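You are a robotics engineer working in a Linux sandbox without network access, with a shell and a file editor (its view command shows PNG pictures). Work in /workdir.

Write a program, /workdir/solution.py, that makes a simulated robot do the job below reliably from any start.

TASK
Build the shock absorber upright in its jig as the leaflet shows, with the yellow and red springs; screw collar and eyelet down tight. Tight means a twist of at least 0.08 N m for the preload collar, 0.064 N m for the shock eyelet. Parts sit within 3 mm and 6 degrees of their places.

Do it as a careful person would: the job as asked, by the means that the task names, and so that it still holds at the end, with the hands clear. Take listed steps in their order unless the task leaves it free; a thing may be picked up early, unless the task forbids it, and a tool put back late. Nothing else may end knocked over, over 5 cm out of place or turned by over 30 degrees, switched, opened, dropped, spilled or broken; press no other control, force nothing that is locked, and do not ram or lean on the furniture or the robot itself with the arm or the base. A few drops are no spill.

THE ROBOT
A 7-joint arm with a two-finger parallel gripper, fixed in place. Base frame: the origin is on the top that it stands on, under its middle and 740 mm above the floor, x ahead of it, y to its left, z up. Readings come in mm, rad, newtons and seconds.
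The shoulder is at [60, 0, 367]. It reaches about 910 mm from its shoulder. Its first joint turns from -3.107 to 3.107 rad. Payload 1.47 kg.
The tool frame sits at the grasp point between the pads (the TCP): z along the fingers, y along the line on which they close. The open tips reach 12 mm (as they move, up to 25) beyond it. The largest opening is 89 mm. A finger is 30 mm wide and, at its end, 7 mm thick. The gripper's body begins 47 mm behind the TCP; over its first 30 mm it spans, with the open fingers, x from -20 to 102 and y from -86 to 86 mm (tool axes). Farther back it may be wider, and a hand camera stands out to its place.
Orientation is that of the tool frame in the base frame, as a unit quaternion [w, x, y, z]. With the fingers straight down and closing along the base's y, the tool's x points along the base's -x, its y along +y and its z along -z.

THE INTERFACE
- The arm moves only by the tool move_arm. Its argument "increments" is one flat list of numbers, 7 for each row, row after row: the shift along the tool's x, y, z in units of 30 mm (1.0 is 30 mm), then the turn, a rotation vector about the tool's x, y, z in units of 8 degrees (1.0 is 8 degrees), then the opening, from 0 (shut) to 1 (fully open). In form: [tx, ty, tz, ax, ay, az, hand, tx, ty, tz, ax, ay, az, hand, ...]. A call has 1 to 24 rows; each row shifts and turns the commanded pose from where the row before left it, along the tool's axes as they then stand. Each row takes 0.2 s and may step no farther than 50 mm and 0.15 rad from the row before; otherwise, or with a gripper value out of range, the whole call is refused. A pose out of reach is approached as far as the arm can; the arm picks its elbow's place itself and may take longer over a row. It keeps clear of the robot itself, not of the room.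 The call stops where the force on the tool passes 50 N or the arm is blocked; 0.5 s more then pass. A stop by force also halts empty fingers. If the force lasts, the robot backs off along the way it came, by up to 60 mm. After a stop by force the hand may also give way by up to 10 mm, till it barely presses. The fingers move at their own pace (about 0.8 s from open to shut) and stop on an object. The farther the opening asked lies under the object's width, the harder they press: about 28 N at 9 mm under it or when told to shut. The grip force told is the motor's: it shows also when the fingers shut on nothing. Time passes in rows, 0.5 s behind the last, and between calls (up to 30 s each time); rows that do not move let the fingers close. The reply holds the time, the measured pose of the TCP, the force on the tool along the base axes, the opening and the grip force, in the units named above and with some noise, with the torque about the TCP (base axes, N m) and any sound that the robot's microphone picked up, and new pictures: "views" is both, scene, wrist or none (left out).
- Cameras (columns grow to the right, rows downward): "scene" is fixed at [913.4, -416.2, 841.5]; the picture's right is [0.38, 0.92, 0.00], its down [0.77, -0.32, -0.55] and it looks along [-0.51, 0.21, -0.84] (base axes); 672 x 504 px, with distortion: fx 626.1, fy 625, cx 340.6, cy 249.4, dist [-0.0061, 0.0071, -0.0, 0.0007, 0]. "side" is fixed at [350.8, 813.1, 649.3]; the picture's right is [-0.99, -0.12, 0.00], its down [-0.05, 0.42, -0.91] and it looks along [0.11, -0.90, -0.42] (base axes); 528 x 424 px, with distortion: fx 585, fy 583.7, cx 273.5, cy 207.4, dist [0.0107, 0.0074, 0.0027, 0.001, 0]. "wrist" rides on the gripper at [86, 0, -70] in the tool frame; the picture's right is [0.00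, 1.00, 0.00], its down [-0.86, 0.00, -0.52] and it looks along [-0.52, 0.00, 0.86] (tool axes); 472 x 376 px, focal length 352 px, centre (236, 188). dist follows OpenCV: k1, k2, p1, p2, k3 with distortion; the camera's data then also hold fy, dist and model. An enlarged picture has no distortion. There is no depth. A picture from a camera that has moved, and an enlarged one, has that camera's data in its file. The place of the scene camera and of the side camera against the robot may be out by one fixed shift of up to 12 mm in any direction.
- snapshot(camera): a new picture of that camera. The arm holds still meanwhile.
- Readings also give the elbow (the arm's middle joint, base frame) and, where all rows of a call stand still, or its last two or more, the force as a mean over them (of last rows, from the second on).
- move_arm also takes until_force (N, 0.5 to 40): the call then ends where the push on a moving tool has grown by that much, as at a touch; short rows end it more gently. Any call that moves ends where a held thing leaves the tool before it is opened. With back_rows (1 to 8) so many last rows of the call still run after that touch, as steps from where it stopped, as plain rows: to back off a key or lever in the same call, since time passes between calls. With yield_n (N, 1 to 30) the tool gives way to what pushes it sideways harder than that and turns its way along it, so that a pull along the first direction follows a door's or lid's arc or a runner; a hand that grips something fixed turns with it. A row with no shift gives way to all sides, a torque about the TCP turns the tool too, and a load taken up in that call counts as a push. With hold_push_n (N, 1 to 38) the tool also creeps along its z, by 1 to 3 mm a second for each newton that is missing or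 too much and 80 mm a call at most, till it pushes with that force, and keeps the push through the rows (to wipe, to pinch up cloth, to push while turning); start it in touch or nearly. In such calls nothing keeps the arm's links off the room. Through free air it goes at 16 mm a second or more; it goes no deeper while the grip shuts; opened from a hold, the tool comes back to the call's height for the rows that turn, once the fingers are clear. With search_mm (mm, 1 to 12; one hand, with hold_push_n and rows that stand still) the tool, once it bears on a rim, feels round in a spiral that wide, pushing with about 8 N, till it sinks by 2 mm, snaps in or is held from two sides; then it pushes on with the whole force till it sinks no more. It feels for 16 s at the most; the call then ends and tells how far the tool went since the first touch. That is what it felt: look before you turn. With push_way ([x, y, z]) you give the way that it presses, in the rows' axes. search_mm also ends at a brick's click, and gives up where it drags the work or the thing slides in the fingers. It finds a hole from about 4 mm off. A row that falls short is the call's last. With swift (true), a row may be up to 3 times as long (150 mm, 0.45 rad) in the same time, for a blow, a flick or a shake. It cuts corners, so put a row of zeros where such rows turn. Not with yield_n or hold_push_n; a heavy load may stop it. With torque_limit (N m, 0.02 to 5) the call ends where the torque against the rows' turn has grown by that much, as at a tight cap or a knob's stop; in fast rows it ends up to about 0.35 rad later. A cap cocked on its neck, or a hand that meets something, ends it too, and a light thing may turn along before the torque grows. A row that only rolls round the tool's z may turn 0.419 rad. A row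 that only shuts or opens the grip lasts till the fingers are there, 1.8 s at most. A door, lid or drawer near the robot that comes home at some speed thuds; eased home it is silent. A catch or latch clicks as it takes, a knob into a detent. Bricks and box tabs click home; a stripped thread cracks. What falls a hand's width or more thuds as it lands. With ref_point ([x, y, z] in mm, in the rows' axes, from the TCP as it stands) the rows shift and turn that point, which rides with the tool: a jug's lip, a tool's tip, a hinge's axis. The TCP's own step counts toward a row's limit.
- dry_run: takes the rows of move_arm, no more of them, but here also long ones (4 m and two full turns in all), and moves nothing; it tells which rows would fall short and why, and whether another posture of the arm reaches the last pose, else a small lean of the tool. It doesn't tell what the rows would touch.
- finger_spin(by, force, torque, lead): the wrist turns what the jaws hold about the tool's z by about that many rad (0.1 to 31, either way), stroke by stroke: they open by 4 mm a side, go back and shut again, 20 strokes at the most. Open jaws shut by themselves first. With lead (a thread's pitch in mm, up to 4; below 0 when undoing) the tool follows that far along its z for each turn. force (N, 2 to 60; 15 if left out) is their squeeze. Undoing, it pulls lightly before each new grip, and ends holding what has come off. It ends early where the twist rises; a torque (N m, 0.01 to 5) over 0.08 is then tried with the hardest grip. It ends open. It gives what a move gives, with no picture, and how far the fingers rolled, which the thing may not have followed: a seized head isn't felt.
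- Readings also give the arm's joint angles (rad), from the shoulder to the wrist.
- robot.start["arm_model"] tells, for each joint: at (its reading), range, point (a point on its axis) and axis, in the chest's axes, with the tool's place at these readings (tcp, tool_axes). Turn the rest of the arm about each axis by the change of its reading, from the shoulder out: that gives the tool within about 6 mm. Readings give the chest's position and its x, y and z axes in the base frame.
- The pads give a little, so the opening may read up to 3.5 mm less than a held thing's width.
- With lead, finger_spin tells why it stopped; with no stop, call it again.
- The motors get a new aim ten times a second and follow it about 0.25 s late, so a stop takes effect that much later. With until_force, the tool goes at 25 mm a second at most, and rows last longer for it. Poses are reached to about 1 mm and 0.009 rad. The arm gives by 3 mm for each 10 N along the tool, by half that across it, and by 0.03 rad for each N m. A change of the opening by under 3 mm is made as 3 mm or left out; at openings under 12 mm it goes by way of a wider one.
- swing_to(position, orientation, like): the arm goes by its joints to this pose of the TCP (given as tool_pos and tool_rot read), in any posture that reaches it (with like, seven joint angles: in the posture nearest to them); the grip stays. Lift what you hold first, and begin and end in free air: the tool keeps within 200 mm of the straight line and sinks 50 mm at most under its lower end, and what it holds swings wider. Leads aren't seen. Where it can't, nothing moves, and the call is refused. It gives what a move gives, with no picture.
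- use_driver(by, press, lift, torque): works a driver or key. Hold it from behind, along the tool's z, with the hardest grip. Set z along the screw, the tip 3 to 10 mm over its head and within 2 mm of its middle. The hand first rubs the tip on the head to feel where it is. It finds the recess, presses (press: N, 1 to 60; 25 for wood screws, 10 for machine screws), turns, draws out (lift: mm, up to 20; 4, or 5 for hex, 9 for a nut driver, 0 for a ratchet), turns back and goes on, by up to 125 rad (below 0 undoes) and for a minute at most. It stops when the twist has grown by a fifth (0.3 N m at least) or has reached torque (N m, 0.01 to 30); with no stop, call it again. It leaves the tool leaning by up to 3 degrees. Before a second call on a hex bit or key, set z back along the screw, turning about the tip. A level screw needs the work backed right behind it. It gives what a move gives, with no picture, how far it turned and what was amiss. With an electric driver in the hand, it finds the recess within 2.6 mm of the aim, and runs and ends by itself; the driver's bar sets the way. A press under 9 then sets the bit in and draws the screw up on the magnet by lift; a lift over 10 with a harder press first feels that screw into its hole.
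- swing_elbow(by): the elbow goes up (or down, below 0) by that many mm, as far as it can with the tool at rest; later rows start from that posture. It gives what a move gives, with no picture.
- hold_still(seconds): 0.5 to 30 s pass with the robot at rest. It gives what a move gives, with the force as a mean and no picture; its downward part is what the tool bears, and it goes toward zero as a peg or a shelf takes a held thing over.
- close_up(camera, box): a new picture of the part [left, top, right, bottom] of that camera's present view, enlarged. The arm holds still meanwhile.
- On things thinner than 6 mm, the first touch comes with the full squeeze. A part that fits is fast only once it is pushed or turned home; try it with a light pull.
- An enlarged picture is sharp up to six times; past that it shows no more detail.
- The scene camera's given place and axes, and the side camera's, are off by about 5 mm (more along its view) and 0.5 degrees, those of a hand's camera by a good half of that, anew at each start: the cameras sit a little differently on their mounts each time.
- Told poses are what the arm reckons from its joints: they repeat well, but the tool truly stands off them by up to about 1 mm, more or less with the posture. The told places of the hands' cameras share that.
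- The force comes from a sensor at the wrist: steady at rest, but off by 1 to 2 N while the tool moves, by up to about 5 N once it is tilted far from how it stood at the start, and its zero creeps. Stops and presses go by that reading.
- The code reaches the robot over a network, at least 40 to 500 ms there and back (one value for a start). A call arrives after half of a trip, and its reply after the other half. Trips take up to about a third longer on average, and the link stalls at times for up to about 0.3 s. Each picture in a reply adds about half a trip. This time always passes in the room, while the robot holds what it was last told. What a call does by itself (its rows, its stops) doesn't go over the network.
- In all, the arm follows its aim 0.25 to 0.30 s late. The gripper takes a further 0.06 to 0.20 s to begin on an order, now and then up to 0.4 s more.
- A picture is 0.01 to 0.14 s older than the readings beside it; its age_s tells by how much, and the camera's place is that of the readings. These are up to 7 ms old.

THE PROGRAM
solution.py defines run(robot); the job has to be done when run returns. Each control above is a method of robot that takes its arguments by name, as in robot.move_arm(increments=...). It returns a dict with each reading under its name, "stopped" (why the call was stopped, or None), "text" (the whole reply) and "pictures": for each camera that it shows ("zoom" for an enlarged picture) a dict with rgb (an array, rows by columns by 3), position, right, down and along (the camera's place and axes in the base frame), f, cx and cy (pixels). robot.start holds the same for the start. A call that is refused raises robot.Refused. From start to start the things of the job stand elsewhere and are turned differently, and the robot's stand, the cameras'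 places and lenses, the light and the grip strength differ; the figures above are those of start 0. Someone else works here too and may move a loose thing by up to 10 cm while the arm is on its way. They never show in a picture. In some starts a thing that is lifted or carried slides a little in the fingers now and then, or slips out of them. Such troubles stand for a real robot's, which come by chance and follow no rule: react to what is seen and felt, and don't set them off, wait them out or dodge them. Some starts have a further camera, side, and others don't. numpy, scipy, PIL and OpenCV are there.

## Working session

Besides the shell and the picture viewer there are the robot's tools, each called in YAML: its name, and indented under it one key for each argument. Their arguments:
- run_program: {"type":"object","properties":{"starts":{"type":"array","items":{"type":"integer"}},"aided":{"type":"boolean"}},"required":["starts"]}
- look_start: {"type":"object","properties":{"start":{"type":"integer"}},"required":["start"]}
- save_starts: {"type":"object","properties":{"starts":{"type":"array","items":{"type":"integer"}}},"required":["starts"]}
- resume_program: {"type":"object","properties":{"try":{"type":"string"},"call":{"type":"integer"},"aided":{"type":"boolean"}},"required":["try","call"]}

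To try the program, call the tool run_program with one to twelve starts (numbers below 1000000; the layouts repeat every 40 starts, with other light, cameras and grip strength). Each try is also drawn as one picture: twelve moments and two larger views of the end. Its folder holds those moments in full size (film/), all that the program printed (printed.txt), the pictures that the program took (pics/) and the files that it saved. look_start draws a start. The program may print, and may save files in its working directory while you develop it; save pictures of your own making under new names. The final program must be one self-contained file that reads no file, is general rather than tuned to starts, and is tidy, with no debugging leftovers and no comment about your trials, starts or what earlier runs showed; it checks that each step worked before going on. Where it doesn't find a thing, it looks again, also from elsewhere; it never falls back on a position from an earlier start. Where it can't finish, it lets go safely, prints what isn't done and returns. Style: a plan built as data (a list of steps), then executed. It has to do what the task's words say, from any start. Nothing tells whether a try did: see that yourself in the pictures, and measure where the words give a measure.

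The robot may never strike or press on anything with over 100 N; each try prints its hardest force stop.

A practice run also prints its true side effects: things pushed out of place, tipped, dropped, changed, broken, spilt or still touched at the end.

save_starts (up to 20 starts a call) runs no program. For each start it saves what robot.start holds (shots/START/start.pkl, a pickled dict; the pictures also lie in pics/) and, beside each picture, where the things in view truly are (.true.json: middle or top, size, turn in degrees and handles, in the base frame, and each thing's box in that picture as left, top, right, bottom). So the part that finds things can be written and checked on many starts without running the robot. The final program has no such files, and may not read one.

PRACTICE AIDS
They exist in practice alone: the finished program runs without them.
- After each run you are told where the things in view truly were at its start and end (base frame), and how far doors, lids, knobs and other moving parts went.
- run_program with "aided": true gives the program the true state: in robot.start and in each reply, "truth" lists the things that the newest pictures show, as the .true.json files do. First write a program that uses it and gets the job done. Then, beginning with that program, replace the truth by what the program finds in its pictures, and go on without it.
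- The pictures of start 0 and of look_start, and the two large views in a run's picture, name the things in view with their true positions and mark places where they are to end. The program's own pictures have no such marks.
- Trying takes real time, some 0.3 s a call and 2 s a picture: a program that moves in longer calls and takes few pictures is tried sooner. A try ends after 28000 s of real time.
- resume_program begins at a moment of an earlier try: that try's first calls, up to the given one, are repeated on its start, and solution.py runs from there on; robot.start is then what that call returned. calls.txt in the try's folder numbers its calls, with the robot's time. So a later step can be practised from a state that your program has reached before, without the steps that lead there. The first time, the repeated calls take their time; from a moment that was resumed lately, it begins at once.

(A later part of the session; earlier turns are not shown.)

```bash
cd /workdir && cat src/80_worker.py
```

```text
# ---------------------------------------------------------------- choosing grips

class Planner:
    """Works out the ways in which the hand can grip, seat, set down and turn the parts."""

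    def __init__(self, arm, world):
        self.arm, self.world = arm, world

    def clear(self, options, opening, without, least):
        """The options whose paths leave the hand room; the tighter ones are made dearer."""
        if not options:
            return []
        poses = np.array([option.path for option in options])
        room = self.world.hand_clearance(poses.reshape(-1, 4, 4), opening, without, enough=10.0)
        room = room.reshape(poses.shape[:2]).min(1)
        return [replace(option, cost=option.cost + 0.1 * (10 - spare)) for option, spare in zip(options, room) if spare >= least]

    def ways_to_seat(self, name, in_hand, width):
        """Ways to bring a held part down on its seat; the detail is the part's turn on the seat."""
        seat, to_tool = self.world.seat(name), inverse(in_hand)
        heights = np.linspace(way_on(name) + 25, -1, 5)
        options = [Option(0, [seat @ shift(height * Z) @ spin @ to_tool for height in heights], spin)
                   for spin in symmetries(name) if (spin @ to_tool)[2, 2] < 0.3]
        return self.clear(options, width + 12, [name], 0.5)

    def free_spots(self, name):
        """Places on the board with much room round them and within easy reach."""
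        grid = flat_poses(np.arange(-230, 231, 20), np.arange(-100, 101, 20), [0.0])[:, :3, 3] + BOARD_TOP * Z
        spots = moved(self.world.poses["board"], grid)
        room = self.world.clearance(spots[:, None] + [[0, 0, 12], [0, 0, 70]], np.zeros(2), [name, *GROUND], 110.0)
        return spots[np.argsort(np.abs(norm(spots[:, :2]) - 470) / 8 - room)[[0, 6]]]

    def ways_to_set_down(self, name, in_hand, width):
        """Ways to set a held part down on a free spot, as nearly upright (or flat) as the grip allows."""
        points, options = moved(in_hand, SHAPES[name].surface(3)), []
        for spot, lean, bearing in itertools.product(self.free_spots(name), range(-60, 61, 4), range(0, 360, 45)):
            tool = frame(spot, -Z, heading(bearing * DEG)) @ turn(lean * DEG * Y)
            part, placed = tool @ in_hand, moved(tool, points)
            tool = shift([*(spot - part[:3, 3])[:2], BOARD_TOP - placed[:, 2].min()]) @ tool
            amiss = angle_between(part[:3, 1 if name == "eyelet" else 2], Z)
            if name in (*REVERSIBLE, "eyelet"):
                amiss = min(amiss, np.pi - amiss)
            if name in ("body", *SPRINGS):
                amiss = min(abs(amiss - np.pi / 2) + 0.1, amiss if name in REVERSIBLE else np.inf)
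            elif name == "collar" and amiss > 68 * DEG:
                amiss = 68 * DEG + abs(amiss - np.pi / 2)
            options.append(Option(4 * amiss + abs(lean) / 200, [raised_by(tool, 75), raised_by(tool, 15), tool]))
        options.sort(key=lambda option: option.cost)
        for first in range(0, len(options), 48):
            batch = self.clear(options[first:first + 48], width + 14, [name], 0.3)
            if batch:
                return batch
        return []

    def lift_for(self, name):
        """How far a part has to be lifted to be clear of what is round it."""
        if self.world.is_on_the_stack(name):
            return max(75, way_on(name) - self.world.seating_error(name)[1] + 15)
        return 75

    def ways_to_come_down(self, name, grip):
        """Ways to come down on a part with a grip; the detail is the grip and the opening to come with."""
        world, part = self.world, self.world.poses[name]
        if grip.level and not (name == "body" and world.is_on_the_stack(name)):
            part = frame(part[:3, 3], part[:3, 2], Z)
        tools = np.array([part @ spin @ grip.tool for spin in symmetries(name)])
        tools = tools[tools[:, 2, 2] < -0.4]
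        things = [other for other in world.poses if other not in GROUND]
        tools = tools[world.hand_clearance(tools, grip.width, things, enough=2.0) > 0.7]
        found, heights = [], (self.lift_for(name), 45, 14, 0)
        for margin, slanted, extra in ((16, False, 0), (8, False, 0.6), (16, True, 0.8), (8, True, 1.4)):
            opening = grip.width + margin
            options = [Option(grip.cost + extra + 0.8 * abs(tool[2, 1]),
                              [shift(h * (-tool[:3, 2] if slanted else Z)) @ tool for h in heights], (grip, opening))
                       for tool in tools[world.hand_clearance(tools, opening, things, enough=2.0) > 0.7]]
            found += self.clear(options, opening, [name, *GROUND], 1.0)
            if len(found) > len(tools) / 3:
                break
        return found

    def way_out(self, name, tool, width):
        """A shift by which the gripped part can be lifted without brushing anything, or None."""
        if self.world.is_on_the_stack(name):
            return self.lift_for(name) * self.world.seat(name)[:3, 2]
        load = moved(inverse(tool) @ self.world.poses[name], SHAPES[name].surface(6))
        for way in [Z, *(Z + slope * heading(bearing * DEG) for slope in (0.5, 1.2) for bearing in range(0, 360, 45))]:
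            tools = [shift(height * way) @ tool for height in (14, 26, 40, 55, 75)]
            if self.world.hand_clearance(tools, width, [name], load, 3.0).min() > (0.5 if way is Z else 2.5):
                return 75 * way
        return None

    def ways_to_grip(self, name, ways_onward):
        """Good ways to grip a part from which `ways_onward` can go on, with the cost of that added."""
        found, best = [], np.inf
        for grip in sorted(GRIPS[name], key=lambda grip: grip.cost):
            if grip.cost > best - 0.9:
                break
            options = [option for option in self.arm.rank(self.ways_to_come_down(name, grip))[:8]
                       if self.way_out(name, option.path[-1], grip.width) is not None]
            if options:
                in_hand = inverse(options[0].path[-1]) @ self.world.poses[name]
                for onward in self.arm.rank(ways_onward(name, in_hand, grip.width))[:1]:
                    found += [replace(option, cost=option.cost + onward.cost) for option in options]
                    best = min(best, options[0].cost + onward.cost)
        return sorted(found, key=lambda option: option.cost)[:30]

    def ways_to_turn(self, name):
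        """Clockwise strokes round a threaded part's axis; the detail is that axis and the stroke's angle."""
        thread = THREADS[name]
        way = heading(yaw_of(self.world.poses["jig"]) - PAD_GIVE)
        axis = frame(on_axis(self.world.poses[name], BODY_HEIGHT + thread.grip_height), Z, way)
        options = []
        for lean, stroke, spin in itertools.product(thread.leans, thread.strokes, symmetries(name)):
            poses = [axis @ turn(angle * DEG * Z) @ spin @ grip_pose(lean, 0, 0, 16) for angle in np.linspace(0, stroke, 9)]
            cost = abs(lean - thread.leans[0]) / 25 + (thread.strokes[0] - stroke) / 50
            options.append(Option(cost, [poses[0] @ shift(-60 * Z), poses[0] @ shift(-25 * Z), *poses], (axis, stroke)))
        options.sort(key=lambda option: option.cost)
        for first in range(0, len(options), 96):
            batch = self.clear(options[first:first + 96], thread.opening, [name], 2.5)
            if self.arm.rank(batch):
                return batch
        raise NoWay(f"there is no room to turn the {name}")


# ---------------------------------------------------------------- handling

# Offsets at which a part is tried on its seat, one after the other: along the camera's line of sight, and across it.
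NUDGES = [(0, 0), (0, 0), (1, 0), (-1, 0), (0, 1), (0, -1), (2, 0), (-2, 0), (1, 1), (-1, -1), (-1, 1), (1, -1), (3, 0), (-3, 0)]


class Worker:
    """Picks the parts up, puts them on the stack and screws them down."""

    def __init__(self, robot):
        self.world = World()
        self.arm = Arm(robot, self.world)
        self.scout = Scout(robot, self.arm, self.world)
        self.planner = Planner(self.arm, self.world)

    def pick(self, name, options):
        arm, shape, planned = self.arm, SHAPES[name], self.world.poses[name]
        if not options:
            raise NoWay(f"there is no room to grip the {name}")
        arm.set_opening(max(option.detail[1] for option in options))
        option = arm.enter(options)
        grip, opening = option.detail
        way_out = self.planner.way_out(name, option.path[-1], grip.width)
        arm.set_opening(opening)
        view = arm.picture(planned[:3, 3], norm(shape.high[1:]) + 14)
        score, part = fit(shape, planned, [view], (2, 2, 0.02, 1e-3, 1e-3, 1e-3), screens=self.scout.screens(name, planned[:3, 3]))
        if score < SURE - 0.15 or gap(part, planned)[0] > 5:
            raise Moved(f"the {name} is no longer where it was")
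        above, _, near, goal = (part @ inverse(planned) @ T for T in option.path)
        self.scout.handled.add(name)
        if arm.go(near, step=5, until_force=7) or arm.go(goal, step=2, until_force=7):
            if gap(arm.tool, goal)[0] > 2:
                arm.go(above)
                raise Trouble(f"the fingers met something on the way to the {name}")
        arm.set_opening(0)
        if abs(arm.width - grip.width + 1) > 4:
            arm.set_opening(opening)
            arm.go(above)
            raise Trouble(f"the fingers did not close on the {name} as they should")
        in_hand = inverse(arm.tool) @ part
        in_hand[1, 3] -= (inverse(arm.tool) @ goal @ [0, 0, 18, 1])[1]
        del self.world.poses[name]
        arm.carry(name, in_hand)
        arm.go_freely(shift(12 * unit(way_out)) @ goal, step=4)
        arm.go_freely(shift(way_out) @ goal, step=15)
        self.measure_in_hand()

    def measure_in_hand(self):
        """Sees how the part sits between the fingers, where it may have slid or swung."""
        name, in_hand = self.arm.load
        shape = SHAPES[name]
        view = self.arm.picture(moved(self.arm.tool, in_hand[:3, 3]), norm(shape.high[1:]) + 10).from_hand()
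        sight = frame(view.eye, in_hand[:3, 3] - view.eye)[:3, :3]
        screens = [(other, inverse(self.arm.tool) @ T) for other, T in self.world.screens([], self.arm.tool[:3, 3], 60)]
        score, T = fit(shape, in_hand, [view], (2, 0.5, 0.2, 0.02, 0.1, 0.02), sight, (2, 1.2, 0.7, 0.45), screens)
        slides = [shift([x, 0, z]) @ turn(angle * DEG * Y, 18 * Z) @ in_hand
                  for x in (-8, -4, 0, 4, 8) for z in (-4, 0, 4, 8) for angle in (-24, -12, 0, 12, 24)]
        slid_score, slid = best_fit(shape, slides, [view], freedom=(5, 0.7, 5, 0.04, 0.3, 0.04), screens=screens)
        if slid_score > score + 0.07:
            score, T = slid_score, slid
        if score < SURE - 0.15:
            raise Trouble(f"the {name} does not sit in the fingers as it should")
        self.arm.carry(name, T)

    def let_go(self, opening):
        name, in_hand = self.arm.load
        self.world.poses[name] = self.arm.tool @ in_hand
        self.arm.carry(None)
        self.arm.set_opening(opening)

    def set_down(self):
        """Sets the held part down on a free spot of the board."""
        arm, width = self.arm, self.arm.width
        above, near, goal = arm.enter(self.planner.ways_to_set_down(*arm.load, width)).path
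        if not arm.go(near, step=5, until_force=5):
            arm.go(raised_by(goal, -2), step=2, until_force=4)
        self.let_go(width + 14)
        arm.go_freely(above, step=15)

    def measure_base(self, name):
        """Measures the jig or the body from either side of the pose that the hand is in."""
        arm, world, base, middle = self.arm, self.world, base_of(name), self.arm.aim
        shape, guess = SHAPES[base], frame(world.poses[base][:3, 3], Z, world.poses["jig"][:3, 0])
        way_down = moved(guess, [shape.high[2] * Z, max(SEATS[name] + SHAPES[name].low[2] - 12, -20) * Z])
        views, screens = [], world.screens([base], guess[:3, 3], 60)
        sideways, cup_seat = unit(middle[:3, 1] * [1, 1, 0]), guess @ shift(SEATS["cup"] * Z)

        def merit(tool):
            view = arm.view_from(tool)
            in_view = visible_outline(shape, guess, view, screens)[2].sum()
            if name == "eyelet":
                in_view = np.sqrt(in_view * visible_outline(SHAPES["cup"], cup_seat, view, ())[2].sum())
            return in_view * (200 + abs((tool - middle)[:3, 3] @ sideways)) / (1 + 4 * gap(tool, middle)[1])

        for side in (1, -1):
            stations = [shift(side * aside * sideways + back * np.cross(sideways, Z) + up * Z) @ middle @ turn(dip * DEG * Y)
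                        for aside, up in ((50, 10), (30, 0)) for back in (-40, -20, 0, 20, 40) for dip in (0, 30)]
            stations = sorted((T for T, spare in zip(stations, arm.room_at(stations)) if spare > 8), key=merit, reverse=True)
            station = next((T for T in stations if arm.reaches([middle, T])), middle)
            arm.go_freely(middle, station, station)
            views.append(arm.picture(way_down, 55 if base == "jig" else 28))
        arm.go_freely(middle)
        if name == "eyelet":
            # Only the rod's tip shows by now; the cup round it tells where to expect it.
            score, cup = best_fit(SHAPES["cup"], shifted(cup_seat), views, freedom=(5, 5, 2, 0.02, 0.02, 1e-3))
            guess = shift((cup - cup_seat)[:3, 3]) @ guess
            T = fit(shape, guess, views, (0.6, 0.6, 0.2, 1e-3, 1e-3, 1e-3), reaches=(1, 0.7, 0.45), screens=[(SHAPES["cup"], cup)])[1]
        else:
            freedom = (10, 10, 1, 1e-3, 1e-3, 1) if base == "jig" else (5, 5, 0.3, 0.01, 0.01, 1e-3)
            score, T = best_fit(shape, shifted(guess), views, freedom=freedom, screens=screens)
        if score < SURE - 0.1:
            raise Moved(f"the {base} is no longer where it was")
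        world.move(base, T)

    def put_on(self, name):
        """Lowers the held part on to its seat by feel, trying again a little aside where it catches."""
        arm, world, width = self.arm, self.world, self.arm.width
        spin = arm.enter(self.planner.ways_to_seat(*arm.load, width)).detail
        self.measure_base(name)
        step, force, nudge = TOUCH.get(name, (2.5, 5, 0.7))

        def tool_at(height, aside=(0, 0, 0)):
            return shift(aside) @ world.seat(name) @ shift(height * Z) @ spin @ inverse(arm.load[1])

        entry = start = way_on(name) + 4
        arm.go_freely(tool_at(entry + 10))
        self.measure_in_hand()
        arm.go_freely(tool_at(entry + 3))
        ahead = unit(np.cross(arm.tool[:3, 1], Z))
        # A part that has slid down in the fingers seems higher than it is; well on, it may be let go all the same.
        well_on, lowest = min(12, way_on(name) - 2.7), np.inf
        for count, (u, v) in enumerate(NUDGES):
            aside = nudge * (u * ahead + v * np.cross(Z, ahead))
            arm.go_freely(tool_at(start, aside), step=3)
            arm.go(tool_at(-4.5, aside), step=step, until_force=force)
            height = (inverse(world.seat(name)) @ arm.tool @ arm.load[1])[2, 3]
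            if height < 1.8 or (count >= 5 and height < min(well_on, lowest + 1)):
                break
            start, lowest = min(entry, height + 4), min(lowest, height)
            arm.go_freely(raised_by(arm.aim, start - height), step=3)
            self.measure_in_hand()
        above = shift((entry + 20 - height) * world.seat(name)[:3, 2]) @ arm.aim
        if height >= well_on:
            arm.go_freely(above, step=8)
            raise Trouble(f"the {name} does not go down on to its seat")
        if name == "eyelet" and height < -2.8:
            arm.go_freely(above, step=8)
            raise Moved("the rod is not where it was seen")
        self.let_go(width + 13)
        arm.go_freely(above, step=15)
        arm.set_opening(FULL_OPENING)

    def fetch(self, name):
        """Picks a part up in a grip that can seat it, first laying it elsewhere if there is none."""
        for _ in range(3):
            options = self.planner.ways_to_grip(name, self.planner.ways_to_seat)
            if options:
                return self.pick(name, options)
            self.pick(name, self.planner.ways_to_grip(name, self.planner.ways_to_set_down))
            self.set_down()
            self.scout.locate(name)
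        raise NoWay(f"there is no grip by which the {name} can be put on")

    def assemble(self, name):
        """Puts a part on the stack and checks that it sits there."""
        if not self.arm.load:
            self.scout.locate(name)
            if not self.world.is_seated(name):
                self.scout.check_springs(name, "jig")
                self.fetch(name)
        if self.arm.load:
            self.put_on(name)
            self.scout.locate(name)
        if not self.world.is_seated(name):
            raise Trouble(f"the {name} does not sit as it should")
        self.world.stack.append(name)
        self.world.turned.pop(name, None)

    def twist(self, axis):
        """The torque that the hand feels about an axis, against a clockwise turn."""
        lever = (self.arm.tool - axis)[:3, 3] / 1000
        return (self.arm.torque + np.cross(lever, self.arm.force)) @ axis[:3, 2]

    def screw_down(self, name, torque):
        """Turns a part in strokes till it resists with this torque. Tells whether it came to that."""
        arm, turned, thread = self.arm, self.world.turned, THREADS[name]
        full = 360 * TRAVEL[name] / thread.pitch
        arm.set_opening(thread.opening)
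        option = arm.enter(self.planner.ways_to_turn(name))
        axis, stroke = option.detail
        end = option.path[2]

        def sweep(start, stop):
            """Turns the hand between two places of the stroke, given in degrees before its end."""
            angles = np.linspace(start, stop, int(np.ceil(abs(stop - start) / 7.5)) + 1)[1:]
            stopped = arm.go(*(raised_by(axis, thread.pitch * a / 360) @ turn(a * DEG * Z) @ inverse(axis) @ end for a in angles))
            if stopped or gap(arm.aim, arm.tool)[1] > 4 * DEG:
                raise Trouble(f"the hand could not follow the {name} round")

        if arm.go(end, step=5, until_force=7):
            arm.go(option.path[0])
            raise Trouble(f"the fingers met something on the way to the {name}")
        # The sensor's zero depends on how the hand is turned, so it is noted along an empty stroke.
        angles = np.arange(0, stroke + 1, thread.piece)
        idle = [self.twist(axis)]
        for start, stop in zip(angles, angles[1:]):
            sweep(start, stop)
            idle.append(self.twist(axis))
        angle = stroke
        regrip = stroke if name == "collar" else min(20 + (yaw_of(inverse(axis) @ self.world.poses[name]) / DEG - 20) % 180, stroke)
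        twist = firm = 0
        limit = max(turned.setdefault(name, 0), full) + 400
        while firm < thread.readings and turned[name] < limit:
            sweep(angle, regrip)
            arm.aim = halfway(arm.aim, arm.tool)
            angle, regrip = regrip, stroke
            creep = self.twist(axis) - np.interp(angle, angles, idle)
            arm.set_opening(0)
            if abs(arm.width - thread.width) > 4:
                break
            while angle > 0 and twist < HARD_STOP and (name == "eyelet" or firm < thread.readings):
                step = min(angle, 5 if twist > thread.near or -40 <= turned[name] - full < 120 else thread.piece)
                sweep(angle, angle - step)
                angle, turned[name] = angle - step, turned[name] + step
                twist = self.twist(axis) - creep - np.interp(angle, angles, idle)
                firm = thread.readings if twist >= HARD_STOP else (firm + 1) * (twist > torque)
            arm.set_opening(thread.opening)
        arm.set_opening(thread.opening)
        arm.go_freely(arm.aim @ shift(-60 * Z), step=15)
        arm.set_opening(FULL_OPENING)
        return firm >= thread.readings

    def tighten(self, name, torque):
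        """Screws a part down with well over the torque asked, and checks that it went all the way."""
        world = self.world
        self.scout.check_springs("jig")
        resisted = self.screw_down(name, 2.2 * torque)
        self.scout.locate(name)
        if not resisted or not world.is_seated(name) or world.seating_error(name)[1] > 1.5 - TRAVEL[name]:
            raise Trouble(f"the {name} is not screwed down tight")
        world.tight.add(name)

    def stand_clear(self):
        """Sets down what the hand still holds and lifts the hand well above the work."""
        if self.arm.load:
            self.arm.rise_to(300)
            self.set_down()
        self.arm.rise_to(330)

    def recover(self, trouble):
        """After a mishap: frees the hand, unless only the stack has moved, and looks at everything afresh."""
        self.arm.go(*[self.arm.aim] * 3)
        if self.arm.load and not isinstance(trouble, Moved):
            self.stand_clear()
        if not self.arm.load:
            self.arm.set_opening(max(self.arm.opening, 50))
        self.arm.rise_to(260)
        if self.scout.calibrated:
            self.scout.survey()

    def still_holds(self, step):
        """Whether what a step achieved is still so."""
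        if step.action == "scout.measure_jig":
            return "eyelet" in self.world.stack
        names = {"assemble": self.world.stack, "tighten": self.world.tight}.get(step.action)
        return names is None or step.arguments[0] in names
```

```bash
cd /workdir && cat src/90_plan.py src/60_scout.py src/45_world.py src/40_kinematics.py
```

```text
# ---------------------------------------------------------------- the plan

@dataclass(frozen=True)
class Step:
    text: str
    action: str
    arguments: tuple = ()


PLAN = [
    Step("find the kit's board", "scout.find_bench"),
    Step("check the wrist camera against the jig", "scout.calibrate_camera"),
    Step("find the parts", "scout.survey"),
    Step("stand the body in the jig", "assemble", ("body",)),
    Step("put the preload collar on", "assemble", ("collar",)),
    Step("screw the preload collar down tight", "tighten", ("collar", 0.08)),
    Step("put the yellow spring on", "assemble", ("yellow spring",)),
    Step("put the spring coupler on", "assemble", ("coupler",)),
    Step("put the red spring on", "assemble", ("red spring",)),
    Step("put the spring cup on", "assemble", ("cup",)),
    Step("see how the jig is turned", "scout.measure_jig"),
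    Step("put the eyelet on", "assemble", ("eyelet",)),
    Step("screw the eyelet down tight", "tighten", ("eyelet", 0.064)),
    Step("take the hand away", "stand_clear"),
]
# So many mishaps in a row, with no step gained, end the work.
PATIENCE = 7


def run(robot):
    worker, done, mishap = Worker(robot), set(), None
    furthest = in_a_row = 0
    while in_a_row < PATIENCE:
        try:
            if mishap:
                worker.recover(mishap)
                done = {step for step in done if worker.still_holds(step)}
            for step in PLAN:
                if step not in done:
                    operator.attrgetter(step.action)(worker)(*step.arguments)
                    done.add(step)
            print("The shock absorber is built.")
            return
        except Exception as trouble:
            print(f"Trouble: {trouble}.")
            mishap = trouble
        in_a_row = 1 if len(done) > furthest else in_a_row + 1
        furthest = max(furthest, len(done))
        worker.stand_clear()
    print("Not done: " + "; ".join(step.text for step in PLAN if step not in done) + ".")
# ---------------------------------------------------------------- finding things

LOOSE = ("body", "green spring", "red spring", "yellow spring", "collar", "cup", "eyelet", "coupler")
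OVER_THE_BOARD = ((190, 70), (190, -80), (0, -80), (-190, -80), (-190, 70), (0, 70))
ROUND_THE_BOARD = ((330, 120), (330, -110), (100, -150), (-100, -150), (-330, -110), (-330, 120), (-100, 150), (100, 150))


class Moved(Trouble):
    """A thing is no longer where it was seen."""


class Missing(Trouble):
    """A thing cannot be found."""


class Scout:
    """Keeps the world up to date with the cameras."""

    def __init__(self, robot, arm, world):
        self.robot, self.arm, self.world = robot, arm, world
        self.fixed_views = []
        self.handled = set()
        self.calibrated = False

    def overview(self, points, distance=400):
        """Whole wrist pictures from above those of the points that the arm can look at."""
        views = []
        for point in points:
            with contextlib.suppress(NoWay):
                self.arm.look_from(point, distance, 12 * DEG, without=self.world.stack)
                views.append(self.arm.picture())
        return views

    def find_bench(self):
        """Finds the board and the leaflet roughly: by the fixed cameras, failing that by the wrist camera."""
        cameras = [name for name in self.robot.start["pictures"] if name != "wrist"]
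        self.fixed_views = [View(self.robot.start["pictures"]["scene"], Lens())]
        board = find_board(self.fixed_views)
        self.arm.set_opening(FULL_OPENING)
        self.arm.rise_to(380)
        wrist_views = []
        for bearing in np.array([0, -40, 40, -80, 80, -120, 120]) * DEG:
            if board is None:
                wrist_views += self.overview([450 * heading(bearing)], 560)
                self.fixed_views = [View(self.robot.snapshot(camera=name)["pictures"][name], Lens()) for name in cameras]
                board = find_board(self.fixed_views + wrist_views)
        if board is None:
            raise Trouble("the kit's board is nowhere to be seen")
        self.world.place_board(board)
        self.world.poses.update(jig=board @ JIG_HOME, leaflet=find_leaflet(board, self.fixed_views + wrist_views))

    def calibrate_camera(self):
        """Learns the wrist camera's colour cast from the grey board, and its error on the hand from the jig."""
        arm, board = self.arm, self.world.poses["board"]
        arm.lens.error = np.eye(4)
        views = self.overview([self.world.poses["jig"][:3, 3]])
        grid = flat_poses(np.arange(-120, 121, 8), np.arange(-90, 91, 8), [0.0])[:, :3, 3] + BOARD_TOP * Z
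        colours = colours_at(moved(board, grid), views) + 1
        arm.lens.gain = np.median(colours.mean(1, keepdims=True) / colours, 0).astype(np.float32)
        fits = [recognise("jig", point, views) for point in candidates("jig", views, board, self.screens("jig"))[:2]]
        score, jig = max(fits, key=lambda found: found[0], default=(0, None))
        if score < 0.4:
            raise Trouble("the jig is not to be seen")
        self.world.move("jig", jig)
        middle, views = jig[:3, 3], []
        for distance, slant, roll in ((330, 5, 90), (330, 5, -90), (200, 25, -90), (200, 25, 0), (200, 25, 90), (200, 25, 180)):
            rolls = np.arctan2(middle[1], middle[0]) + (roll + np.array([-20, 0, 20])) * DEG
            with contextlib.suppress(NoWay):
                arm.look_from(middle, distance, slant * DEG, without=("jig",), rolls=rolls)
                views.append(arm.picture(middle, 70))
        jig = calibrate(arm.lens, SHAPES["jig"], jig, views)
        if len(views) < 4 or min(agreement(SHAPES["jig"], jig, [view], reach=0.9) for view in views) < SURE - 0.15:
            raise Trouble("the wrist camera's views of the jig do not agree")
        self.world.move("jig", jig)
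        self.calibrated = True

    def survey(self):
        """Looks over the whole board and finds every thing that is not yet assembled."""
        poses = self.world.poses
        views = self.overview(moved(poses["board"], [(x, y, 15) for x, y in OVER_THE_BOARD]))
        self.world.place_board(refine_board(poses["board"], views))
        poses["leaflet"] = find_leaflet(poses["board"], self.fixed_views + views)
        if "body" not in self.handled:
            poses.setdefault("body", poses["board"] @ BODY_HOME)
        taken = [*self.world.stack[1:], *(self.arm.load or ())[:1]]
        doubtful = [name for name in ("jig", *LOOSE) if name not in taken and not self.spot(name, views)]
        for name in doubtful:
            if name == "jig" or name in self.handled:
                self.search(name, views)
            elif not self.arm.load:
                # A part that is missing now is looked for again when its turn comes.
                with contextlib.suppress(Missing):
                    self.search(name, views)
        if not any(self.world.is_on_the_stack(name) for name in self.handled.difference(taken)):
            self.check_stack(views)

    def check_stack(self, views):
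        """Strikes off the stack, from the top down, the parts that are seen not to sit on it."""
        world = self.world
        for name in world.stack[:0:-1]:
            if not self.confirm(name, world.poses[name][:3, 3], world.poses[name]):
                self.spot(name, views, where_it_was=False)
            if world.is_seated(name):
                return
            on_the_stack = world.is_on_the_stack(name)
            world.strike_off(name)
            if on_the_stack:
                return

    def check_springs(self, *names):
        """Looks round the things that the hand is about to work at, for springs that now stand elsewhere."""
        poses = self.world.poses
        views = self.overview([poses[name][:3, 3] for name in names])
        for spring in SPRINGS:
            if spring in poses and spring not in (*names, *self.world.stack):
                for point in candidates(spring, views, poses["board"], self.screens(spring))[:1]:
                    if norm((point - poses[spring][:3, 3])[:2]) > 20:
                        self.confirm(spring, point)

    def measure_jig(self):
        """Sees from low on two sides how the jig is turned, since screwing may have dragged it round."""
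        world, views = self.world, []
        last = world.poses["jig"]
        block = last[:3, 3] + 10 * Z
        for _ in range(2):
            self.arm.look_from(block, 220, 52 * DEG, [view.eye for view in views], ["fittings", *world.stack])
            views.append(self.arm.picture(block, 55))
        guesses = [last @ turn(angle * DEG * Z) for angle in range(-88, 89, 4)]
        score, T = best_fit(SHAPES["jig"], guesses, views, freedom=ON_BOARD, screens=world.screens(["jig"], block))
        if score < SURE - 0.1:
            raise Moved("the jig is no longer where it was")
        world.poses["jig"] = T

    def spot(self, name, views, where_it_was=True):
        """Looks for a thing in wide views, first where it last was. Tells whether it is beyond doubt."""
        last = self.world.poses.get(name)
        places = [(last[:3, 3], last)] if where_it_was and last is not None else []
        places += [(point, None) for point in candidates(name, views, self.world.poses["board"], self.screens(name))[:2]]
        for point, expected in places:
            score, T = recognise(name, point, views, self.screens(name, point), expected, name in self.handled)
            if score > (SURE - 0.1 if name in ("jig", "body") and expected is not None else 0.68):
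                if name != "jig" or gap(T, last)[0] > 4:
                    self.world.move(name, T)
                return True
        return False

    def screens(self, name, point=None):
        """What may hide a thing; the stack does not count for the jig, since it goes where the jig goes."""
        if name == "jig":
            return self.world.screens(self.world.stack, point)
        return self.world.screens([name], point)

    def confirm(self, name, point, expected=None):
        """Takes two close looks at a place. Tells whether the thing is there, and if so notes its pose."""
        size = norm(SHAPES[name].high[1:])
        near = [name, "fittings", *(self.world.stack if point[2] > 55 or name == "jig" else ())]
        slant = (50 if point[2] > 55 else 28) * DEG
        views = []
        with contextlib.suppress(NoWay):
            for _ in range(2):
                self.arm.look_from(point, 205 + 0.5 * size, slant, [view.eye for view in views], near)
                views.append(self.arm.picture(point, size + (22 if expected is not None else 32)))
        if not views:
            return False
        screens = self.screens(name, point)
        score, T = recognise(name, point, views, screens, expected, name in self.handled)
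        if score < SURE or min(agreement(SHAPES[name], T, [view], screens) for view in views) < SURE - 0.1:
            return False
        self.world.move(name, T)
        return True

    def search(self, name, views=None):
        """Looks for a thing all over the board, on the stack if it may have got there, and round the board."""
        board, tried = self.world.poses["board"], []
        for stations in (OVER_THE_BOARD, ROUND_THE_BOARD):
            views = views or self.overview(moved(board, [(x, y, 15) for x, y in stations]))
            for point in candidates(name, views, board, self.screens(name)):
                if all(norm(point - other) > 15 for other in tried):
                    tried.append(point)
                    score, T = recognise(name, point, views, self.screens(name, point), None, name in self.handled)
                    if self.confirm(name, T[:3, 3] if score > 0.4 else point, T if score > 0.4 else None):
                        return
            if name in self.handled and stations is OVER_THE_BOARD:
                for height in np.arange(0, way_on(name), 25):
                    T = raised_by(self.world.seat(name), height)
                    if self.confirm(name, T[:3, 3], T):
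                        return
            views = None
        raise Missing(f"the {name} is nowhere to be seen")

    def locate(self, name):
        """Measures a thing's pose closely, searching for it if it is no longer where it was."""
        last = self.world.poses.get(name)
        if last is None or not self.confirm(name, last[:3, 3], last):
            self.search(name)
        return self.world.poses[name]


# ---------------------------------------------------------------- what stands where

GROUND = ("table", "board")
# Heights of the parts' middles over the body's middle (the body's: over the jig's), as they come to rest.
SEATS = {"body": 87.3, "collar": -42, "yellow spring": -28, "coupler": -7.9, "red spring": 30.6, "cup": 66.8, "eyelet": 97.3}
BODY_HEIGHT = JIG_HOME[2, 3] + SEATS["body"]
# How far the threaded parts go down from there.
TRAVEL = {"collar": 6, "eyelet": 5}
REVERSIBLE = ("yellow spring", "red spring", "coupler")


def base_of(name):
    return "jig" if name == "body" else "body"


def way_on(name):
    """How far above its seat a part is just clear of the jig or of the rod."""
    return SHAPES[base_of(name)].high[2] - SEATS[name] - SHAPES[name].low[2]


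def on_axis(T, height):
    """The point of a pose's z axis at a height."""
    return T[:3, 3] + T[:3, 2] * (height - T[2, 3]) / max(T[2, 2], 0.5)


class World:
    """The poses of all things as last seen, the stack of the assembled ones from the jig up,
    by how many degrees the threaded ones were turned, and which of these are tight."""

    def __init__(self):
        self.poses = {"table": np.eye(4), "stand": np.eye(4)}
        self.stack = ["jig"]
        self.turned, self.tight = {}, set()

    def move(self, name, T):
        """Notes a thing's new pose; what is stacked on it goes along."""
        if name in self.stack and name in self.poses:
            change = T @ inverse(self.poses[name])
            for upper in self.stack[self.stack.index(name) + 1:]:
                self.poses[upper] = change @ self.poses[upper]
            if name == "body" and T[2, 2] > 0.99:
                self.poses["jig"] = pose(on_axis(T, JIG_HOME[2, 3]), self.poses["jig"][:3, :3])
        self.poses[name] = T

    def place_board(self, T):
        """Notes the board's pose, and with it that of the bench's surroundings."""
        self.poses.update(dict.fromkeys(("board", "fittings", "back wall", "end wall"), T))

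    def strike_off(self, name):
        """Notes that a part, and so all above it, is not on the stack any more."""
        while name in self.stack:
            self.tight.discard(self.stack.pop())

    def seat(self, name):
        base, height = self.poses[base_of(name)], BODY_HEIGHT + (0 if name == "body" else SEATS[name])
        return frame(on_axis(base, height), base[:3, 2], self.poses["jig"][:3, 0])

    def seating_error(self, name):
        """How far a part is beside and above its seat, and how much it leans."""
        T = inverse(self.seat(name)) @ self.poses[name]
        lean = angle_between(T[:3, 2], Z)
        return norm(T[:2, 3]), T[2, 3], min(lean, np.pi - lean) if name in REVERSIBLE else lean

    def is_seated(self, name):
        beside, above, lean = self.seating_error(name)
        return beside < 7 and -2.5 - TRAVEL.get(name, 0) < above < 2.2 and lean < 4.5 * DEG

    def is_on_the_stack(self, name):
        beside, above, _ = self.seating_error(name)
        return beside < 15 and above > -12

    def things(self, without=()):
        return [(SHAPES[name], T) for name, T in self.poses.items() if name not in without]

    def screens(self, without, point=None, within=130):
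        """The things that may hide others, or those of them near a point."""
        return [(shape, T) for shape, T in self.things((*without, *GROUND))
                if point is None or shape.distance(moved(inverse(T), point)) < within]

    def clearance(self, points, needs, without=(), enough=20.0):
        """The least room (at most `enough`) that each set of points (sets x points x 3) has to spare."""
        room = np.full(len(points), enough)
        owner = np.repeat(np.arange(len(points)), points.shape[1])
        needs, points = np.tile(needs, len(points)), points.reshape(-1, 3)
        for shape, T in self.things(without):
            top = T[2, 3] + np.maximum(T[2, :3] * shape.low, T[2, :3] * shape.high).sum()
            near = np.flatnonzero(points[:, 2] - needs < top + enough)
            local = moved(inverse(T), points[near])
            close = np.maximum(shape.low - local, local - shape.high).max(1) - needs[near] < enough
            near = near[close]
            np.minimum.at(room, owner[near], shape.distance(local[close]) - needs[near])
        return room

    def hand_clearance(self, tools, opening, without=(), load=None, enough=20.0):
        """The room round the hand, and round the points of its load, at each of the tool poses."""
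        points, needs = hand_points(round(opening))
        if load is not None:
            points, needs = np.vstack([points, load]), np.r_[needs, np.zeros(len(load))]
        tools = np.reshape(tools, (-1, 4, 4))
        placed = points @ tools[:, :3, :3].transpose(0, 2, 1) + tools[:, None, :3, 3]
        return self.clearance(placed, needs, without, enough)

    def arm_clearance(self, kinematics, postures):
        tools, joints, _ = kinematics.forward(postures)
        balls = [tools[:, :3, 3] - tools[:, :3, 2] * back for back in (205, 245)]
        balls += [joints[:, 5] + (joints[:, 3] - joints[:, 5]) * share for share in (0, 0.25, 0.5, 0.75, 1)]
        return self.clearance(np.stack(balls, 1), np.array([48, 48, 72, 66, 66, 70, 75.0]), ("stand",))

    def in_sight(self, point, eye, without=()):
        return not any(shape.hides(moved(inverse(T), [point]), moved(inverse(T), eye))[0]
                       for shape, T in self.things(without))


# ---------------------------------------------------------------- kinematics

class Kinematics:
    """Forward and inverse kinematics for many postures at once."""

    def __init__(self, start):
        model = start["arm_model"]
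        chest = pose(start["chest position"], np.transpose(start["chest axes"]))
        self.at = np.array(model["at"])
        self.low, self.high = np.transpose(model["range"])
        self.points = moved(chest, model["point"])
        self.axes = unit(np.array(model["axis"]) @ chest[:3, :3].T)
        self.tool = chest @ frame(model["tcp"], model["tool_axes"][2], model["tool_axes"][0])
        self.skews = np.array([np.cross(np.eye(3), axis) for axis in self.axes])

    def forward(self, q):
        """Tool poses, joint points and joint axes of the postures q (n x 7)."""
        change = (np.atleast_2d(q) - self.at)[..., None, None]
        turns = np.eye(3) + np.sin(change) * self.skews + (1 - np.cos(change)) * (self.skews @ self.skews)
        R, p = np.tile(np.eye(3), (len(change), 1, 1)), np.zeros((len(change), 3))
        points, axes = [], []
        for j in range(7):
            points.append(R @ self.points[j] + p)
            axes.append(R @ self.axes[j])
            R = R @ turns[:, j]
            p = points[-1] - R @ self.points[j]
        T = np.tile(np.eye(4), (len(change), 1, 1))
        T[:, :3, :3], T[:, :3, 3] = R @ self.tool[:3, :3], R @ self.tool[:3, 3] + p
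        return T, np.stack(points, 1), np.stack(axes, 1)

    def solve(self, goals, q, rounds, swivel=None):
        """Postures near q that reach the goals; with a swivel they also drift towards that turn of the upper arm."""
        q = np.array(q, float)
        for k in range(rounds + 1):
            T, points, axes = self.forward(q)
            error = np.hstack([(goals - T)[:, :3, 3] / 300,
                               rotvec_of(goals[:, :3, :3] @ T[:, :3, :3].transpose(0, 2, 1))])
            if k == rounds:
                return q, norm(error) < 0.004
            J = np.concatenate([np.cross(axes, T[:, None, :3, 3] - points) / 300, axes], 2)
            back = J @ np.linalg.inv(J.transpose(0, 2, 1) @ J + 1e-3 * np.eye(6))
            step = (back @ error[..., None])[..., 0]
            if swivel is not None and k < rounds - 4:
                pull = -0.3 * q * [0, 0, 1, 0, 0.1, 0, 0.1]
                pull[:, 2] += 0.3 * swivel
                step += pull - (back @ (pull[:, None] @ J).transpose(0, 2, 1))[..., 0]
            q += step * np.minimum(1, 0.6 / np.maximum(np.abs(step).max(1, keepdims=True), 1e-9))
            if swivel is not None:
                q[:, [4, 6]] = wrap(q[:, [4, 6]])

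    def room(self, q):
        """How far each posture is from the nearest end of a joint."""
        return np.minimum(q - self.low, self.high - q).min(-1)
```

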